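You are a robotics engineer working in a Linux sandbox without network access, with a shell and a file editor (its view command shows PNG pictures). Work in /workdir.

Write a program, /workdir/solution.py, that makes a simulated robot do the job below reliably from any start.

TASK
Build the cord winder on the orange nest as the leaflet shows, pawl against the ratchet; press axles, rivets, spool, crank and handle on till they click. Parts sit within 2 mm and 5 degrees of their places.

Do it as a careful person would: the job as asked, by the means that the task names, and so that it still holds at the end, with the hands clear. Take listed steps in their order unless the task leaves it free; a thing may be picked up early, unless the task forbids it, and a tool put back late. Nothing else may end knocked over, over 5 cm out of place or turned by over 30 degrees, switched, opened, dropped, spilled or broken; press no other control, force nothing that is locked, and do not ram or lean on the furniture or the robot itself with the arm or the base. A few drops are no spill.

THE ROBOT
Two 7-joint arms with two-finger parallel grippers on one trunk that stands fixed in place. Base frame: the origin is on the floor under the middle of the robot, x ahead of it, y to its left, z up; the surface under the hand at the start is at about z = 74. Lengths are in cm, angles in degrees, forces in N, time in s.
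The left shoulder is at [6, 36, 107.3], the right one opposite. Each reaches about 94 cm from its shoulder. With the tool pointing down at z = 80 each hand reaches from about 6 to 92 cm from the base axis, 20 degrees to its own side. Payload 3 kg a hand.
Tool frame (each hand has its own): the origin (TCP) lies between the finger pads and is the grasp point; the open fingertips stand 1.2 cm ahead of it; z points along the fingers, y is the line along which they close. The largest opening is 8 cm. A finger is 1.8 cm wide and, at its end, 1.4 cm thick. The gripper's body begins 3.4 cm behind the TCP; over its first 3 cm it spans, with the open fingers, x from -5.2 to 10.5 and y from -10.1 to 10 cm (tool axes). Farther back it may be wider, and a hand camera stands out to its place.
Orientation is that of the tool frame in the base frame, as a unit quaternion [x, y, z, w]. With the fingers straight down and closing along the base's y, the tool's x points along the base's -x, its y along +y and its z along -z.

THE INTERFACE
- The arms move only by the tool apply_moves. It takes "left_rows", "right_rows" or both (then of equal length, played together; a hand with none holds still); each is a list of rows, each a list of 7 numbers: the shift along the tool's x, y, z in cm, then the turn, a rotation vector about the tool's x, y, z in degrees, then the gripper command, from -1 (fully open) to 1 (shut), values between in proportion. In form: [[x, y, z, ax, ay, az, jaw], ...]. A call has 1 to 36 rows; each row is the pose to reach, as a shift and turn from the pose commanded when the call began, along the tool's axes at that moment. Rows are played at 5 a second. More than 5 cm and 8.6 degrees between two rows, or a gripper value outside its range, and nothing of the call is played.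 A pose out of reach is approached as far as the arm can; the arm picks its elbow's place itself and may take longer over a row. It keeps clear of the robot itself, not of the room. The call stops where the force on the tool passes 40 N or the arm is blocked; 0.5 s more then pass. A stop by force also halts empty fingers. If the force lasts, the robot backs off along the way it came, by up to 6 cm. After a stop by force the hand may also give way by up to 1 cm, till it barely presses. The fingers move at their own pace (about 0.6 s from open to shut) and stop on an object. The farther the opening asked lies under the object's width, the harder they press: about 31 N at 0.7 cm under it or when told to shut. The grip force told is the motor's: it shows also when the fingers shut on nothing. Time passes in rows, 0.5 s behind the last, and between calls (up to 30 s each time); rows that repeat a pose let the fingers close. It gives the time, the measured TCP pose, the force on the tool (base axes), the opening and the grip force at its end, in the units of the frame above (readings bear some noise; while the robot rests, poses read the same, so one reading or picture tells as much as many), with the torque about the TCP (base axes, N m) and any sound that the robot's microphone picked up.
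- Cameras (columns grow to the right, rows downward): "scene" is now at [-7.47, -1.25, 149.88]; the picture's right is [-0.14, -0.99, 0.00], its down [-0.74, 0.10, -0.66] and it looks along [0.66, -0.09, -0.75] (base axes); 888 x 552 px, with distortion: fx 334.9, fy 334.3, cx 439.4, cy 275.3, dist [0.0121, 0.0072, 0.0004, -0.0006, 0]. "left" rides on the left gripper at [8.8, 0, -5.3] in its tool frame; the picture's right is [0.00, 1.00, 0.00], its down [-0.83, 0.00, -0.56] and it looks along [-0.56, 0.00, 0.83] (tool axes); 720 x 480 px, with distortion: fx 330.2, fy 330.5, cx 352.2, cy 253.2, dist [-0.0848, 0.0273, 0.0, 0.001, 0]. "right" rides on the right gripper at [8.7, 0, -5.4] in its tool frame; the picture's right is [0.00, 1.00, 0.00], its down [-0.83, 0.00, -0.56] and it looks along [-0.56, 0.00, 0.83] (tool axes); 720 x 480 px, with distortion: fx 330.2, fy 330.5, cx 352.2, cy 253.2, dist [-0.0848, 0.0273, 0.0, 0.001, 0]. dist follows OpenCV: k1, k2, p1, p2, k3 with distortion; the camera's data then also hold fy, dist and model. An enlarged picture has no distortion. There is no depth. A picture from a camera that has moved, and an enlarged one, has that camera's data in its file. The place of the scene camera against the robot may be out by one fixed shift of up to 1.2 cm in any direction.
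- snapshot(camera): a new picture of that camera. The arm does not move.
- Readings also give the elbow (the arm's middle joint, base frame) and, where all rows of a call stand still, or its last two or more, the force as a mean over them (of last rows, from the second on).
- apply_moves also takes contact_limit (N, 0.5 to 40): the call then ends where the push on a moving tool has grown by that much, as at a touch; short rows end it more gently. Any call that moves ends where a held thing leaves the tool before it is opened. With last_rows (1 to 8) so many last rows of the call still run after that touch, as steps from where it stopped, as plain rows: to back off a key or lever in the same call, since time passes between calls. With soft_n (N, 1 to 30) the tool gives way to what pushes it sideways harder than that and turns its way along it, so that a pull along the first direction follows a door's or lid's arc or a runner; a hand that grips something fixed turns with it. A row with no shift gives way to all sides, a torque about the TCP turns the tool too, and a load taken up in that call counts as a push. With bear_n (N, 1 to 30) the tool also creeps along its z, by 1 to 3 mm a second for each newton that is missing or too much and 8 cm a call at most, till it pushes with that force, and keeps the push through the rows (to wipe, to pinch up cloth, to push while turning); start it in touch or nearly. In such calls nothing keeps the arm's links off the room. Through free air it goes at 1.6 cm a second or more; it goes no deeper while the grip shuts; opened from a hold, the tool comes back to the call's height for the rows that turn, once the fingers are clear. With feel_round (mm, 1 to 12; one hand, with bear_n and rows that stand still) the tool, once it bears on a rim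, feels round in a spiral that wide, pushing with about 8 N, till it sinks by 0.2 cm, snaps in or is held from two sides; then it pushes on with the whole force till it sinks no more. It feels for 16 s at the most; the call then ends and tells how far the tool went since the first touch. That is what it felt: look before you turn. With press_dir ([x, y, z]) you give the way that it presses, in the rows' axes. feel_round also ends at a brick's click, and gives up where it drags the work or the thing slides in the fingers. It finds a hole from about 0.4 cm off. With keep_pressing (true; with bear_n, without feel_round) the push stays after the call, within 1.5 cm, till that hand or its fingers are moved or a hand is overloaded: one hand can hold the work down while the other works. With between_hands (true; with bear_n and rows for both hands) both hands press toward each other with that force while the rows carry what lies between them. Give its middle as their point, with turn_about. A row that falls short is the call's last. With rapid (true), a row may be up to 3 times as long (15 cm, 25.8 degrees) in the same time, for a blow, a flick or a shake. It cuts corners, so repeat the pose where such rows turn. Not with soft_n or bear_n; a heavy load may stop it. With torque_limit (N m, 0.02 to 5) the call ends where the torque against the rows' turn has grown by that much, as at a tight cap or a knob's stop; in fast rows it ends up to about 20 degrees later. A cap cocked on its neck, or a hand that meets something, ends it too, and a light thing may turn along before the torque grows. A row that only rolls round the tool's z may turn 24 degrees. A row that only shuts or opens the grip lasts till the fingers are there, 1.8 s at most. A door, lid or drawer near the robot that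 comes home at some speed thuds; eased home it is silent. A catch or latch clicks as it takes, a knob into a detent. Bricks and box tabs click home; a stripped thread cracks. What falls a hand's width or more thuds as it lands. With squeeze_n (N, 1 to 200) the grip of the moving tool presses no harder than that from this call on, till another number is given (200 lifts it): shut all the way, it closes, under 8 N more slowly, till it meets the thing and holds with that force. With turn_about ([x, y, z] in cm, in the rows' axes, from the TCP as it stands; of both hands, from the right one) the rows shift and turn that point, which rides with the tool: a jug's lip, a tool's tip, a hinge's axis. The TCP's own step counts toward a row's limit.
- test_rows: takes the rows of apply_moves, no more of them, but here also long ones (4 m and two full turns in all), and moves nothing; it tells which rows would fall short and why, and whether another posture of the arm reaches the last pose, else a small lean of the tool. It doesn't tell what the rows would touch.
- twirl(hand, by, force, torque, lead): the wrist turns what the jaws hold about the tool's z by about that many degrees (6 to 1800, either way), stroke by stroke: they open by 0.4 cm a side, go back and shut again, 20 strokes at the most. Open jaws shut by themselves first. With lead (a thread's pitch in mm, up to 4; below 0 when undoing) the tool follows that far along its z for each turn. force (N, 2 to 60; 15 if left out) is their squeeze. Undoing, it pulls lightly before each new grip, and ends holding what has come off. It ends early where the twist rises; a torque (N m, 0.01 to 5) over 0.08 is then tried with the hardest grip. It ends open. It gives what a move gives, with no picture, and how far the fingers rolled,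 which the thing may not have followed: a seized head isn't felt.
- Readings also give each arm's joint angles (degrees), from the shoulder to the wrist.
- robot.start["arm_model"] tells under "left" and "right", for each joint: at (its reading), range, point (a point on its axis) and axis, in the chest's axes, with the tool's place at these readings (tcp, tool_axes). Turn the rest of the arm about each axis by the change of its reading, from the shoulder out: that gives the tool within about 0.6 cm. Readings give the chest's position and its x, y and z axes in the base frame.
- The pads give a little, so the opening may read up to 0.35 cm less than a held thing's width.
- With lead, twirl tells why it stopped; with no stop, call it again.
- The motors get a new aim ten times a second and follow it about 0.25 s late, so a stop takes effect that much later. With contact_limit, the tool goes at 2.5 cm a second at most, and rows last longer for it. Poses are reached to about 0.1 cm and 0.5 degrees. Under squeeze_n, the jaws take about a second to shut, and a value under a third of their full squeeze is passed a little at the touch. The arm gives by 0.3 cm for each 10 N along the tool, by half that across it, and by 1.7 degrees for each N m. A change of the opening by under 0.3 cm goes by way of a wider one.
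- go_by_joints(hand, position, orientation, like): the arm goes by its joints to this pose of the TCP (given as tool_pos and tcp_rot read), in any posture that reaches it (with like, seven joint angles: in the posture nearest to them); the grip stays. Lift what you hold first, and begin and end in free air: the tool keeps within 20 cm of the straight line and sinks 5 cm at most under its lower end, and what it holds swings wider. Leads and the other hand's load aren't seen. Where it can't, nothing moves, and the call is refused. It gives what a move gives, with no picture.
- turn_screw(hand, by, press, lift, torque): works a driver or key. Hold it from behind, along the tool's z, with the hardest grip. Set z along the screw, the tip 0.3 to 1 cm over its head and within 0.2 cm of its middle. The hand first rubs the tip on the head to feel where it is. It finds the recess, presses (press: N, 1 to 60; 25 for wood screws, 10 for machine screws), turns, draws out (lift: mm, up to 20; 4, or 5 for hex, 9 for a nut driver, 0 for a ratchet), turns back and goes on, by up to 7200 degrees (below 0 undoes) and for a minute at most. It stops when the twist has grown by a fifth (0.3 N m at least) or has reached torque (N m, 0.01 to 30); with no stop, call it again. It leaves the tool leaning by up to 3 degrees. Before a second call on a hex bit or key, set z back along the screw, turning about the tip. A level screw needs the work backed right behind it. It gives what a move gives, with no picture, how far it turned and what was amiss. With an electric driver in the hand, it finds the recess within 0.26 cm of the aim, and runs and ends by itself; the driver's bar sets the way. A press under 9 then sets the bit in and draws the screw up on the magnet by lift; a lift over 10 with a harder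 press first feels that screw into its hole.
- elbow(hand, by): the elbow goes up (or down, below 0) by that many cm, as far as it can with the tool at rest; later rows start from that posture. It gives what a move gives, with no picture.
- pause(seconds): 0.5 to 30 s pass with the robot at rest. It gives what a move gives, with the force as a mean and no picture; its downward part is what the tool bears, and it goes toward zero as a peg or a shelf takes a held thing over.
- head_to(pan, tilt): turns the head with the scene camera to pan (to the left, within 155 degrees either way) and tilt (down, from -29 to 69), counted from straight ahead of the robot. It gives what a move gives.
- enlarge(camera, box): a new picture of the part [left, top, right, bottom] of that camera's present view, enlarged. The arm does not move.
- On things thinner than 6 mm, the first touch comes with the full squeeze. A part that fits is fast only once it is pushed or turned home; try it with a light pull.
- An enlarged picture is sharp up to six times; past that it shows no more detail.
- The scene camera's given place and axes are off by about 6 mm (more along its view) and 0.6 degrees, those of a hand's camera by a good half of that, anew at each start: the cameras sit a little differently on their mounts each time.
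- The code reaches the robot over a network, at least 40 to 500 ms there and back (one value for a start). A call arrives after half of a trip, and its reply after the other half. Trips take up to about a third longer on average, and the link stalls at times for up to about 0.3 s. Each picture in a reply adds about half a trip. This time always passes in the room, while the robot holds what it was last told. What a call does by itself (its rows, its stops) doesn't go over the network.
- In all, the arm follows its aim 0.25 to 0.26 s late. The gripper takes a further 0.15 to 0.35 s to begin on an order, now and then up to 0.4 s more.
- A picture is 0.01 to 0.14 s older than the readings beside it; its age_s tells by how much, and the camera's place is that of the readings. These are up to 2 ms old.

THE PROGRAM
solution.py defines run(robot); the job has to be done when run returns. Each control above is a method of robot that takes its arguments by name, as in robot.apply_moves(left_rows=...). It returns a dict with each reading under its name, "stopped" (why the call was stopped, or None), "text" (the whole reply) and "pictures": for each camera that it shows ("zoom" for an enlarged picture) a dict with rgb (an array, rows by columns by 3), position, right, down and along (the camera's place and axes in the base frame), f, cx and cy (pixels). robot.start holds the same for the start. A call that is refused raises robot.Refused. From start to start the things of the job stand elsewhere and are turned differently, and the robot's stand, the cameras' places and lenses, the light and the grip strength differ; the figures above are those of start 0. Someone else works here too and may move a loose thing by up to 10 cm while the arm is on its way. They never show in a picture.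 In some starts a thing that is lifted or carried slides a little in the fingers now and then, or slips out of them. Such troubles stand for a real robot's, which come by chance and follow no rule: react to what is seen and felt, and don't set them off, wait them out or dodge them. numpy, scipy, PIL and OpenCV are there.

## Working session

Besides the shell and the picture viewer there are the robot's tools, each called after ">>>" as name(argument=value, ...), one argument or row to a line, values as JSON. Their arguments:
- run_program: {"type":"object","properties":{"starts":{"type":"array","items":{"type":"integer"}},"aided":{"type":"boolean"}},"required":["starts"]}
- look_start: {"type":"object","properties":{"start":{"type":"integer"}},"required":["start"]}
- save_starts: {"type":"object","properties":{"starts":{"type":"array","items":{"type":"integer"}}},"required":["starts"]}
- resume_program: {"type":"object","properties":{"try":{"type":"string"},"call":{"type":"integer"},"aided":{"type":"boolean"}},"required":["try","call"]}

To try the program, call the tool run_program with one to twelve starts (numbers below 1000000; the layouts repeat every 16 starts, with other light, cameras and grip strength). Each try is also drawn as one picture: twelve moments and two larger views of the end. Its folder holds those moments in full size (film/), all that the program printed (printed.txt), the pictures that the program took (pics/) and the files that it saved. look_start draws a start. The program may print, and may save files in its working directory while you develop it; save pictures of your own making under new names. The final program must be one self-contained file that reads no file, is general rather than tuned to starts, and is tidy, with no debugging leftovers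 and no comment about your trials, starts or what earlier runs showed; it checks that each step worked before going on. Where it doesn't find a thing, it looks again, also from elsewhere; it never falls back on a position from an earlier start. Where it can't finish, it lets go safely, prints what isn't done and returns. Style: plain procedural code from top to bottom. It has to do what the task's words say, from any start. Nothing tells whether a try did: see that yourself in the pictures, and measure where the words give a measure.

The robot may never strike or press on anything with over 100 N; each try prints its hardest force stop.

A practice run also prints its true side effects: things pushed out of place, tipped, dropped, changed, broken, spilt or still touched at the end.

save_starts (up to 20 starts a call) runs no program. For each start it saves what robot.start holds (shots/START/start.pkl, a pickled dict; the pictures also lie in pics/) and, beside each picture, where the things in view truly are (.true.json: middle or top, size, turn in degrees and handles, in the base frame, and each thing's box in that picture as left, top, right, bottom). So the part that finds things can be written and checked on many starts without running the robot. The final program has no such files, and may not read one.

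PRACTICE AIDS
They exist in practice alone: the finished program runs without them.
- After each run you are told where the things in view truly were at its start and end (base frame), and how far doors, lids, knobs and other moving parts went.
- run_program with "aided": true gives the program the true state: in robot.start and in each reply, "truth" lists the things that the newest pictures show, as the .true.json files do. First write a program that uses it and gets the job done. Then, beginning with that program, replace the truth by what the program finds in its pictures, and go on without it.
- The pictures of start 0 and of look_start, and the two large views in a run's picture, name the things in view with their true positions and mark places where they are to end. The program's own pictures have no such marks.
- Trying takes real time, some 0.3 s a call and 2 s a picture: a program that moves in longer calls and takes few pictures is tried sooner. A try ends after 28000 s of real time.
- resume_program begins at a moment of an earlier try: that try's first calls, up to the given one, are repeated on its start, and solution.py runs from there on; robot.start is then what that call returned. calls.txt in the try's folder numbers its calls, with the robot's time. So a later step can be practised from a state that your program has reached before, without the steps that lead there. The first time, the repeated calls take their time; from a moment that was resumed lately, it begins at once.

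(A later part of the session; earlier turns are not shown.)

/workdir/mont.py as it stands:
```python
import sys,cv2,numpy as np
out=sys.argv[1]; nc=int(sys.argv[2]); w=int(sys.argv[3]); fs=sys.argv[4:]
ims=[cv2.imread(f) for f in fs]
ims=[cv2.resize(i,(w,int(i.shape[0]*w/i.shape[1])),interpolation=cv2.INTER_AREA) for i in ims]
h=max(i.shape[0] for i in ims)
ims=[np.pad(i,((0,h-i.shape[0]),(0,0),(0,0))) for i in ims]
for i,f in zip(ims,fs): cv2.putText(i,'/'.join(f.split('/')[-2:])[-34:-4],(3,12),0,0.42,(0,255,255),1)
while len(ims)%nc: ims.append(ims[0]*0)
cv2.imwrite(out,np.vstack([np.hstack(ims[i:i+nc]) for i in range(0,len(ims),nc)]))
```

```bash
cd /workdir && grep -nE 'DBG|log\(|record\(|keep\(view|open\(' solution.py; cmp solution.py final_v1.py && echo same; wc -l solution.py; ls runs | tail -8; ls runs/033_start128; ls runs/033_start128/pics | tail -8
```

```text
762:    now, then = (np.log(cv2.GaussianBlur(np.float32(rgb), (0, 0), 0.8) + 20) for rgb in (view["rgb"], earlier))
same
2410 solution.py
032_start124
032_start125
033_start128
033_start129
033_start130
033_start131
033_start132
033_start133
calls.txt
film
film.png
pics
printed.txt
solution.py
974_zoom.json
974_zoom.png
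977_zoom.json
977_zoom.png
980_zoom.json
980_zoom.png
983_zoom.json
983_zoom.png
```

```bash
cd /workdir && timeout 120 python3 mont.py pics/a.png 3 520 $(for s in 128 129 130 131 132 133; do ls runs/033_start$s/pics/*zoom.png | sort -t/ -k4 -n | tail -2 | head -1; done) && timeout 120 python3 mont.py pics/b.png 3 520 $(for s in 128 129 130 131 132 133; do ls runs/033_start$s/pics/*zoom.png | sort -t/ -k4 -n | tail -1; done) && timeout 120 python3 mont.py pics/c.png 3 520 $(for s in 128 129 130 131 132 133; do ls runs/033_start$s/pics/*zoom.png | sort -t/ -k4 -n | tail -3 | head -1; done); ls -la pics/a.png pics/b.png pics/c.png
```

```text
-rw-r--r-- 1 agent agent 1349829 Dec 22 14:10 pics/a.png
-rw-r--r-- 1 agent agent 1287583 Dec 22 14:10 pics/b.png
-rw-r--r-- 1 agent agent 1328218 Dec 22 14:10 pics/c.png
```

View /workdir/pics/a.png

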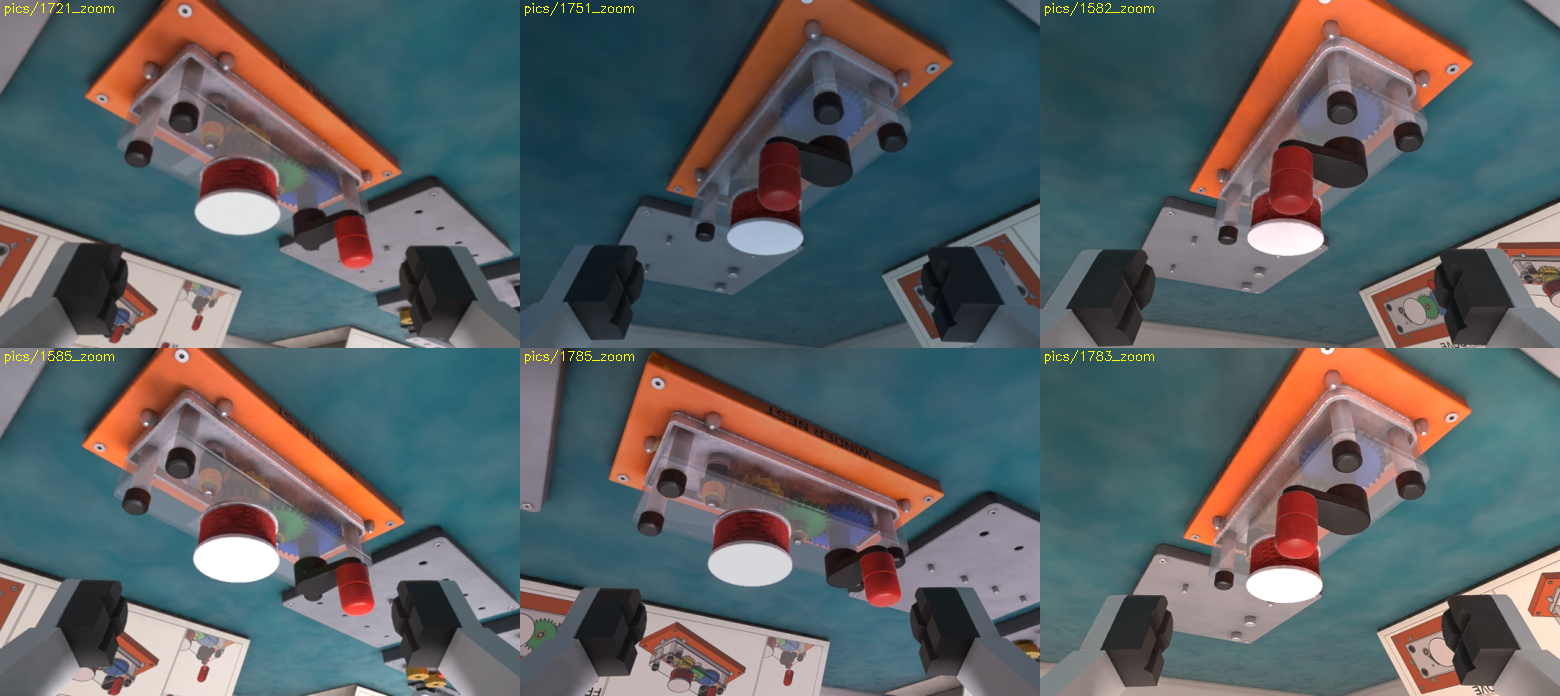

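View /workdir/pics/b.png

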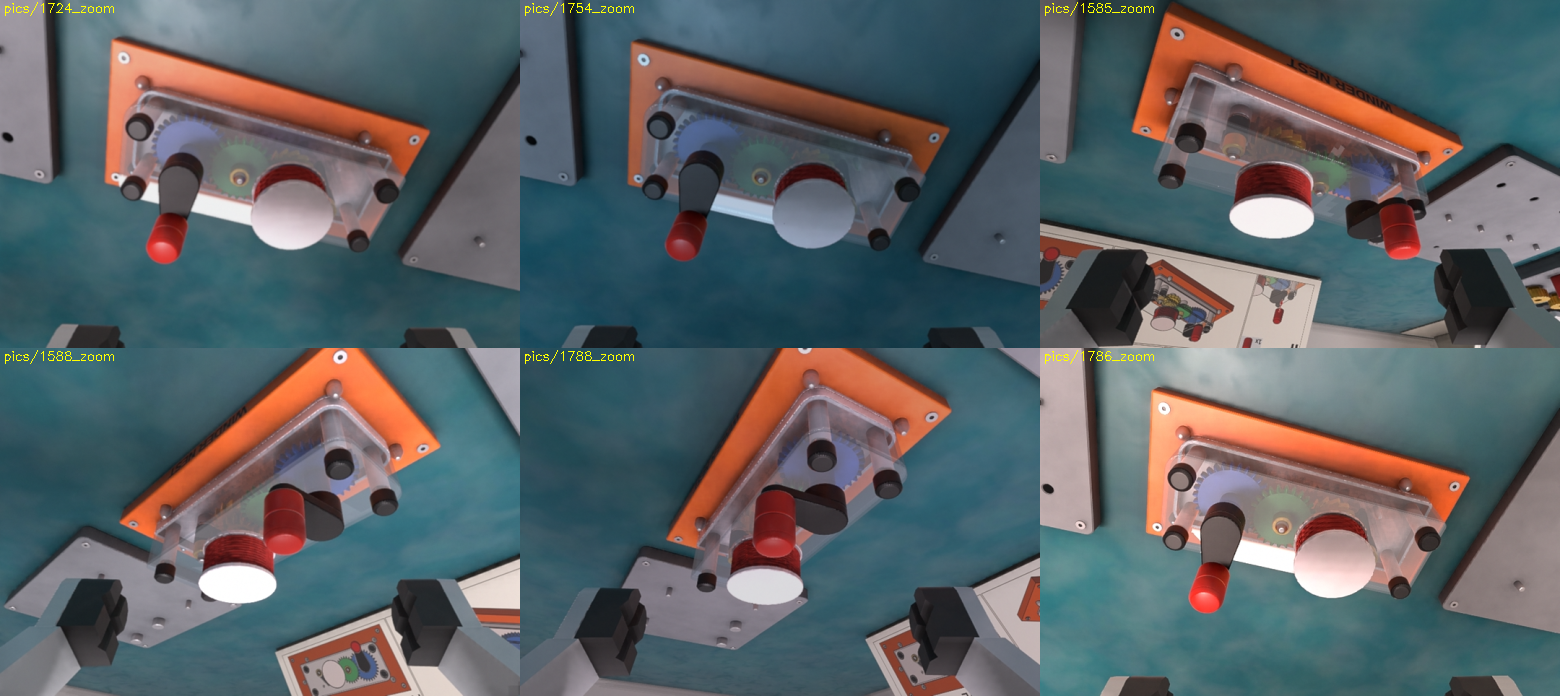

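View /workdir/pics/c.png

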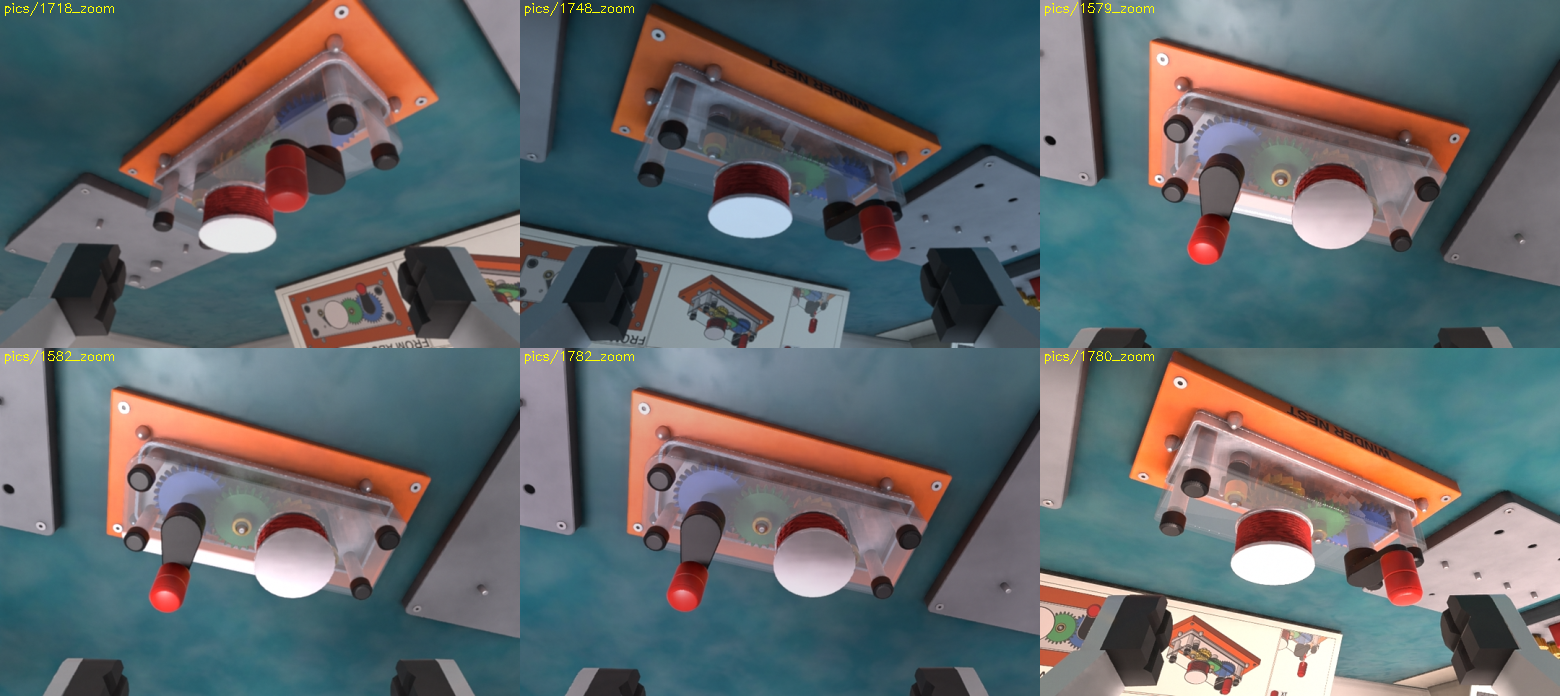

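```bash
cd /workdir && cat runs/033_start128/printed.txt; cat src/70_assembly.py
```

```text
Fitted the case, 0.5 mm from its place.
Fitted the axle, 1.5 mm from its place.
Fitted the axle, 1.1 mm from its place.
Fitted the axle, 0.6 mm from its place.
Fitted the axle, 0.3 mm from its place.
Fitted the blue, 0.8 mm from its place.
Fitted the yellow, 1.1 mm from its place.
Fitted the pawl, 0.9 mm from its place.
Fitted the green, 0.5 mm from its place.
Fitted the spacer, 0.4 mm from its place.
Fitted the spacer, 1.1 mm from its place.
Fitted the cover, 0.5 mm from its place.
Fitted the rivet, 0.8 mm from its place.
Fitted the rivet, 0.7 mm from its place.
Fitted the rivet, 0.3 mm from its place.
Fitted the rivet, 0.4 mm from its place.
Fitted the crank, 0.7 mm from its place.
Fitted the spool, 0.5 mm from its place.
Fitted the handle, 0.5 mm from its place.
The cord winder is built.


# ---------------------------------------------------------------- seating a part

# Each step with its seat in the frame of the case.
STEPS = [("case", (0, 0, 0))] + [("axle", (*at, 0.38)) for at in BOSSES] \
    + [(kind, (*BOSSES[k], 1.23)) for kind, k in (("blue", 0), ("yellow", 2), ("pawl", 3), ("green", 1))] \
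    + [("spacer", (*BOSSES[k], 2.53)) for k in (1, 3)] \
    + [("cover", (0, 0, 1.0))] + [("rivet", (*at, 2.7)) for at in POSTS] \
    + [("crank", (*BOSSES[0], 3.85)), ("spool", (*BOSSES[2], 3.85)), ("handle", (*CRANK_PIN, 1.6))]
# The height over its seat at which a part meets its hole or shaft.
ENTRY = {"case": 0.85, "axle": 0.62, "blue": 2.55, "yellow": 2.55, "green": 2.55, "pawl": 2.55, "spacer": 1.25,
         "cover": 1.55, "rivet": 1.0, "crank": 1.1, "spool": 1.1, "handle": 1.15}
CLICKING = ("axle", "rivet", "crank", "spool", "handle")
PRESSED = CLICKING + ("case", "cover")
PAWL_OUT, PAWL_IN = -9, 1
MESHING_TURNS = {"green": PITCH["green"] * np.array([1, -1, 0.3, 1.3, -0.3, -1.3, 0.5, -0.5, 1.5, -0.7, 0.7]),
                 "pawl": [-3, 3]}


def seating_pose(part, seat):
    """The best tool pose for seating a held part, or None where its grip does not allow it."""
    T = seat @ spins(np.arange(0, 359, TURN_STEP.get(part["kind"], 15))) @ part["grip"]
    costs = seat_costs(shift(0, 0, 0.15) @ T, part["width"], relief())[part["hand"]]
    log("seating", part["kind"], round(costs.min(), 2))  #DBG
    return cheapest(part["hand"], T, costs, 5)[1] if part["firm"] else None


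def threaded(kind, gap):
    """Whether a part that is so much too high has found its hole or shaft."""
    return gap < ENTRY[kind] - (0.7 if kind == "cover" else min(0.35, ENTRY[kind] / 4))


def press_home(hand, kind, T, forces=(16, 23, 30)):
    """Presses harder and harder till a click, or till a part without one is down; tells how much too high it stays."""
    clicks = W["clicks"]
    for newtons in forces:
        gap = tool(hand)[2, 3] - T[2, 3]
        if W["clicks"] > clicks or (gap < 0.15 and kind not in CLICKING) or (newtons > 16 and not threaded(kind, gap)):
            break
        press(hand, newtons)
    ease(hand)
    return tool(hand)[2, 3] - T[2, 3]


def lower(part, T):
    """Lowers a held part as far as it goes toward its seat, and tells how much too high it stays."""
    hand, kind, clicks = part["hand"], part["kind"], W["clicks"]
    gap = sink(hand, T)
    if W["clicks"] == clicks:
        if kind in ("axle", "rivet") and gap < ENTRY[kind] + 0.25 or kind in ("case", "cover") and gap < 0.5:
            gap = press_home(hand, kind, T)
        elif kind in CLICKING and threaded(kind, gap):
            gap = press_home(hand, kind, T, [9])
    part["clicked"] = W["clicks"] > clicks
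    log("LOWER", kind, round(gap, 2), part["clicked"])  #DBG
    return gap


def lower_again(part, T, rise):
    """Lifts a held part a little and lowers it toward another pose."""
    hand = part["hand"]
    above = shift(0, 0, tool(hand)[2, 3] - T[2, 3] + rise) @ T
    move(hand, shift(0, 0, rise) @ tool(hand), above, step=0.5)
    creep(hand, above, tries=2)
    return lower(part, T)


def turned(T, seat, angle):
    """A pose turned about a seat's axis."""
    return seat @ spin(angle) @ inverse(seat) @ T


def swing_in(pawl, seat):
    """Turns the held pawl on its axle till it lies against the ratchet."""
    hand = pawl["hand"]
    angle = PAWL_IN - heading(inverse(seat) @ tool(hand) @ inverse(pawl["grip"]))
    play(hand, [turned(W["aim"][hand], seat, angle * min(k / 6, 1)) for k in range(1, 9)])


def has_twisted(crank):
    """Whether the hand's camera shows that the crank, which nothing guides into line, has turned in the fingers."""
    pose = tool(crank["hand"]) @ inverse(crank["grip"])
    point = apply(pose, MIDDLE["crank"])
    fine = fine_patches(crank, point, [shoot(crank["hand"], point, SIZE["crank"] + 1.5)])
    seen = max((fit("crank", pose @ spin(angle), fine, (0.2,) + FINE, LEVEL, True) for angle in (0, -6, 6, -12, 12)),
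               key=lambda way: crispness("crank", way, fine))
    crank["fine"] = fine; log("TWIST", round(heading(inverse(pose) @ seen), 1), np.round((inverse(pose) @ seen)[:3, 3], 2), round(crispness("crank", seen, fine), 2), round(crispness("crank", pose, fine), 2)); record("twist", crank, seen, 1)  #DBG
    return abs(heading(inverse(pose) @ seen)) > 3


def mount(part, seat, home):
    """Puts a held part on its seat; it stays in the hand where it does not find its hole or shaft."""
    hand, kind, room = part["hand"], part["kind"], relief()
    T = first = turned(home, seat, PAWL_OUT * (kind == "pawl"))
    hover(hand, shift(0, 0, ENTRY[kind] + 1.2) @ T, room)
    creep(hand, shift(0, 0, ENTRY[kind] + 0.25) @ T, 0.8, tries=3)
    gap = np.inf if kind == "crank" and part["misses"] == 1 and has_twisted(part) else lower(part, T)
    for angle in (0, 180, 60, 240, 120, 300):
        if not part["clicked"] and not threaded(kind, gap) and gap < ENTRY[kind] + 0.25:
            T = shift(apply(spin(angle + 150 + 30 * part["misses"]), [0.08 + 0.09 * part["misses"], 0, 0])) @ first
            gap = lower_again(part, T, 0.3)
    if not part["clicked"] and not threaded(kind, gap):
        move(hand, shift(0, 0, 3) @ tool(hand), step=0.5)
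        return
    first = shift((tool(hand) - T)[:3, 3] * [1, 1, 0]) @ T
    for angle in MESHING_TURNS.get(kind, []):
        T = turned(first, seat, angle)
        if 0.2 < gap < 0.75 and room_cost(shift(0, 0, 0.15) @ T[None], (part["width"],), room) < 2:
            gap = lower_again(part, T, 0.45)
    ease(hand)
    if kind == "pawl":
        swing_in(part, seat)
    part["felt"] = part["clicked"] if kind in CLICKING else gap < 0.2
    log("MOUNTED", kind, round(gap, 2), part["felt"])  #DBG
    let_go(hand, part["width"] + 0.7)


def push_down(part, seat):
    """Presses on top of a part that sits on its seat but is not home."""
    kind, clicks = part["kind"], W["clicks"]
    height = {"case": 1.0, "crank": 1.6}.get(kind, HEIGHT[kind])
    log("PUSH DOWN", kind)  #DBG
    room, top = relief(), apply(part["pose"], height * UP)
    poses = np.array([tool_frame(top + (TIP + 0.4) * UP, yaw) for yaw in ANY])
    costs = seat_costs(poses, 0, room)
    hand = min(SIDE, key=lambda name: costs[name].min())
    part["pushed"], T = True, cheapest(hand, poses, costs[hand])[1]
    if T is None:
        return
    hover(hand, T, room)
    set_jaws(hand, 0)
    creep(hand, T, 0.8, tries=2)
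    T[2, 3] = seat[2, 3] + height + TIP
    sink(hand, T)
    gap = press_home(hand, kind, T) if W["clicks"] == clicks else 0
    part["pose"][2, 3] = seat[2, 3] + gap
    part["felt"] = W["clicks"] > clicks if kind in CLICKING else gap < 0.15
    move(hand, shift(0, 0, 3) @ tool(hand), step=0.7)


def the(kind):
    return next(part for part in W["parts"] if part["kind"] == kind)


def seat_of(kind, at):
    """The seat of a step; the handle's is taken a little to the side on which the ratchet holds the crank."""
    return the("crank")["pose"] @ shift(at) @ shift(-0.04, 0, 0) if kind == "handle" else W["case"] @ shift(at)


def seen_on_seat(part, seat, views):
    """How a part lies against its seat in the pictures of the nest, and how well they agree with that."""
    kind = part["kind"]
    fine = fine_patches(part, apply(seat, MIDDLE[kind]), views)
    pose = fit_teeth(kind, fit(kind, seat, fine, (0.3, 0.2) + FINE, LEVEL, True), fine, LEVEL)
    part["fine"] = fine; log("SITS", kind, np.round((inverse(seat) @ pose)[:3, 3], 2), round(heading(inverse(seat) @ pose), 1), "agree %.2f crisp %.2f" % (agreement(kind, pose, fine), crispness(kind, pose, fine, TOOTHED.get(kind))), versus_truth(kind, pose)); record("seat", part, pose, len(views))  #DBG
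    return inverse(seat) @ pose, (agreement(kind, pose, fine) + crispness(kind, pose, fine, TOOTHED.get(kind))) / 2


def near_seat(offset, height):
    return np.linalg.norm(offset[:2, 3]) < 0.3 and -0.3 < offset[2, 3] < height and tilt_of(offset) < 10


def accept(part, seat, offset, views):
    """Counts a part as seated, keeps the pictures for later comparison, and measures anew where the case is."""
    print(f"Fitted the {part['kind']}, {10 * np.linalg.norm(offset[:3, 3]):.1f} mm from its place.")
    angle = heading(offset) * (part["kind"] not in ("case", "cover"))
    if part["kind"] == "crank":
        angle = np.degrees(apply(offset, (*CRANK_PIN, 2))[0] / -CRANK_PIN[1])
    part["seat"] = inverse(W["case"]) @ seat @ spin(angle)
    W["before"] = [{key: value for key, value in view.items() if key != "change"} for view in views]
    fine = fine_patches(the("case"), middle_of(the("case")), W["before"])
    found = fit("case", W["case"], fine, (0.2,) + FINE, FLAT, True)
    log("CASE", np.round((inverse(W["nest"]) @ found)[:3, 3], 3), round(heading(inverse(W["nest"]) @ found), 2), round(merit("case", found, fine), 2), round(crispness("case", found, fine), 2), versus_truth("case", found))  #DBG
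    if np.linalg.norm((found - W["nest"])[:2, 3]) < 0.35:
        W["case"] = found
    for part in W["parts"]:
        if "seat" in part:
            part["pose"] = W["case"] @ part["seat"]


def set_pawl(pawl):
    """Turns the seated pawl back against the ratchet where the pictures show that it has swung."""
    pawl["checked"], seat = True, pawl["pose"] @ spin(-heading(pawl["seat"]))
    for _ in range(3):
        seen = {angle: seen_on_seat(pawl, seat @ spin(angle), W["before"]) for angle in (0, PAWL_OUT)}
        angle = max(seen, key=lambda start: seen[start][1])
        angle += heading(seen[angle][0])
        log("PAWL at", round(angle, 1))  #DBG
        pawl["pose"] = seat @ spin(angle)
        plan = not -3 < angle < 3.5 and plan_direct(pawl, seat, relief(pawl))
        if not plan:
            break
        if grasp(pawl, plan):
            swing_in(pawl, seat)
            let_go(plan["hand"], plan["width"] + 0.7)
        W["before"] = [{key: value for key, value in view.items() if key != "change"} for view in nest_views()]


# ---------------------------------------------------------------- the job

def loose_parts():
    return [part for part in W["parts"] if "seat" not in part and part["pose"] is not None]


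def hands_clear():
    for hand in sorted(SIDE, key=lambda name: -tool(name)[2, 3]):
        park(hand, go if "ground" in W else travel)


def search_bench():
    """Looks for the parts whose places are not known, in turn on the nest and over the whole bench."""
    W["searches"] += 1
    if "before" in W and W["searches"] % 2:
        find_parts(nest_views())
    else:
        hands_clear()
        views = survey()
        for part in loose_parts():
            if "before" not in W or not on_nest(part):
                part["pose"] = None
        if "board" not in W:
            set_white(views)
            find_leaflet(views)
            map_ground()
        find_parts(views)
    log("FOUND", " ".join(p["kind"] + (" MISSING" if p["pose"] is None else " %.2f" % p["score"]) for p in W["parts"] if "seat" not in p))  #DBG


def locate(part, views, seat=None):
    """Measures a loose part, and tells whether it is where it was thought to be."""
    kind = part["kind"]
    over_seat = seat is not None and np.linalg.norm((apply(seat, MIDDLE[kind]) - middle_of(part))[:2]) < 1
    pose, score = measure(part, views, [shift(0, 0, gap) @ seat for gap in np.arange(0, ENTRY[kind], 0.5) if over_seat])
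    log("LOCATE", part["kind"], round(score, 2), np.round(pose[:3, 3], 2), round(tilt_of(pose)), versus_truth(part["kind"], pose)); record("near", part, pose, len(views))  #DBG
    enough = 0.25 if "change" in views[0] else {"case": 0.75, "cover": 0.6}.get(kind, 0.5) - 0.08 * part["doubts"]
    part.update(pose=pose if score > enough else None, felt=False)
    part["doubts"] = 0 if score > max(enough, 0.65) else part["doubts"] + (score <= enough)
    return score > enough


def make_room(part):
    """Takes up what is in the way of a part that cannot be gripped where it lies, or moves it with the fingertips."""
    plan = part["kind"] == "cover" and not on_nest(part) and plan_dragging(part)
    if plan:
        return drag(part, plan)
    own = apply(part["pose"], SKIN[part["kind"]])
    gaps = [(gap_between(own, apply(other["pose"], SKIN[other["kind"]])), other)
            for other in loose_parts() if other is not part]
    for gap, other in sorted(gaps, key=lambda entry: entry[0] + 2 * entry[1]["lifts"]):
        in_the_way = gap + 2 * other["lifts"] < 6
        if in_the_way and plan_shifting(other, relief(other), 20) and locate(other, close_views(other)):
            plan = plan_shifting(other, relief(other), 20)
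            if plan:
                return pick(other, plan)
    plan = plan_nudging(part)
    if not plan:
        part["pose"] = None
        raise Trouble(f"the {part['kind']} cannot be gripped where it lies")
    drag(part, plan)


def take_up(part, seat):
    """Takes a part up for a seat or, with none, to set it aside; the fingers turn a slim, lying part into line."""
    room, lying = relief(part), part["kind"] in SLIM and 60 < tilt_of(part["pose"]) < 120
    for skew in (0, -9, 9, -18, 18) if lying else (0,):
        lined = dict(part, pose=turned(part["pose"], shift(middle_of(part)), skew))
        plan = seat is not None and (plan_direct(lined, seat, room) or plan_shifting(lined, room, 6)
                                     or plan_handover(lined, seat, room))
        plan = plan or plan_shifting(lined, room, 20)
        if plan and (skew == 0 or plan["opening"] > plan["width"] + 1):
            return pick(part, dict(plan, pose=lined["pose"]))
    make_room(part)


def deliver(part, seat):
    """Brings a held part nearer to a seat or, with none, sets it aside."""
    examine(part)
    home = None if seat is None else seating_pose(part, seat)
    if home is not None and part["misses"] < 2:
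        part["misses"] += 1
        return mount(part, seat, home)
    part["misses"] = 0
    stands = release_pose(part["kind"], part["grip"], part["width"])[0] < 6
    if seat is None or stands or not hand_over(part, seat):
        set_down(part)


def advance(kind, at):
    """Does the next thing that a step needs, and tells whether the step is done."""
    if kind == "spacer" and "checked" not in the("pawl"):
        set_pawl(the("pawl"))
    loose = loose_parts()
    carried = [part for part in loose if "hand" in part]
    wanted = [part for part in loose if part["kind"] == kind]
    lost = sum(part["pose"] is None for part in W["parts"])
    if not carried and (not wanted or lost and W["searches"] < 2):
        search_bench()
        return False
    seat = seat_of(kind, at)
    blocking = [part for part in loose if on_nest(part)]
    part = min(carried or blocking or wanted,
               key=lambda part: (not part.get("felt"), part["kind"] == kind,
                                 np.linalg.norm(middle_of(part) - seat[:3, 3])))
    if carried:
        deliver(part, seat if part["kind"] == kind and not any(other is not part for other in blocking) else None)
        return False
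    views = nest_views() if blocking and ("before" in W or part.get("felt")) else close_views(part)
    if part["kind"] == kind and part.get("felt"):
        offset, score = seen_on_seat(part, seat, views)
        if score > 0.48 and near_seat(offset, 0.2) or score > 0.3 and kind in CLICKING:
            accept(part, seat, offset, views)
            return True
    if not locate(part, views, seat if part["kind"] == kind else None):
        return False
    offset = inverse(seat) @ part["pose"]
    on_seat = part["kind"] == kind and (kind in ROUND or abs(heading(offset)) < 15)
    if on_seat and kind in PRESSED and near_seat(offset, ENTRY[kind]) and not part.get("pushed"):
        push_down(part, seat)
    elif on_seat and near_seat(offset, 0.2):
        accept(part, seat, offset, nest_views())
        return True
    else:
        take_up(part, seat if part["kind"] == kind else None)
    return False


def recover():
    """Draws both hands back from whatever they were at."""
    wait()
    for hand in SIDE:
        W["aim"][hand] = tool(hand)
        if gap_between(*(apply(tool(name), gripper_skin(width_of(name))) for name in SIDE)) < 3:
            move(hand, tool(hand) @ shift(0, 0, -5), step=0.7)
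    for hand in SIDE:
        if tool(hand)[2, 3] < W["table"] + 14:
            move(hand, shift(0, 0, 5) @ tool(hand), step=0.7)


def install(kind, at):
    """Carries out one step, with new tries after whatever goes wrong."""
    W["searches"], troubles = 0, []
    for _ in range(70):
        try:
            if troubles and troubles[-1] is not None:
                recover()
            troubles.append(None)
            if advance(kind, at):
                return
        except Exception as trouble:
            log("TROUBLE", repr(trouble), "" if isinstance(trouble, Trouble) else __import__("traceback").format_exc())  #DBG
            print(f"While fitting the {kind}: {trouble}.")
            troubles.append(trouble)
        if W["searches"] > 12 or sum(trouble is not None for trouble in troubles) > 9:
            break
    raise Trouble(next((str(trouble) for trouble in troubles[::-1] if trouble),
                       f"the {kind} is lost or does not go in"))


def prepare():
    """Finds the nest and lists the parts, whose places are not yet known."""
    W["nest"] = W["case"] = calibrate(find_nest())
    W["table"] = W["nest"][2, 3] - PLATE
    W["parts"] = [{"kind": kind, "pose": None, "tried": [], "lifts": 0, "doubts": 0, "balks": 0,
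                   "misses": 0, "nudges": 0}
                  for kind in COUNT for _ in range(COUNT[kind])]


def finish():
    """Sets down whatever is still held and takes both hands clear."""
    for action in [recover] + [partial(set_down, part) for part in loose_parts() if "hand" in part] + [hands_clear]:
        try:
            action()
        except Exception as trouble:
            print(f"While clearing the hands: {trouble}.")


def run(robot):
    begin(robot)
    left = list(STEPS)
    try:
        prepare()
        while left:
            install(*left[0])
            left.pop(0)
        print("The cord winder is built.")
    except Exception as trouble:
        print(f"Stopped: {trouble}. Not fitted: {', '.join(kind for kind, _ in left)}.")
    finish()
```

```bash
cd /workdir; ls; ls runs/033_start128/film; cat runs/033_start128/pics/1724_zoom.json
```

```text
__pycache__
brief.py
build.py
cal_test.py
cal_test2.py
cal_test3.py
core.py
dbg.py
dev.py
e.py
e2.py
ev_close.py
ev_hand.py
ev_survey.py
final_v1.py
lg.sh
lib0.py
m.py
m2.py
m_survey.py
mc.py
mock.py
mont.py
pics
runmc.sh
runmock.sh
runs
shots
show_truth.py
solution.py
src
src_bak10
src_bak11
src_bak12
src_bak13
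src_bak14
src_bak6
src_bak8
src_bak9
st1.py
st2.py
start0
sub.py
t.py
t2.py
t3.py
t4.py
vm.py
wrapl.py
00_0s.png
01_48s.png
02_117s.png
03_217s.png
04_361s.png
05_561s.png
06_854s.png
07_1056s.png
08_1300s.png
09_1597s.png
10_2068s.png
11_2512s.png
{"position": [69.03, -0.92, 97.07], "right": [0.2616, -0.9652, -0.0014], "down": [-0.7985, -0.2172, 0.5615], "along": [-0.5422, -0.1457, -0.8275], "f": 494.8, "cx": 357.2, "cy": 290.5, "age_s": 0.029}
```

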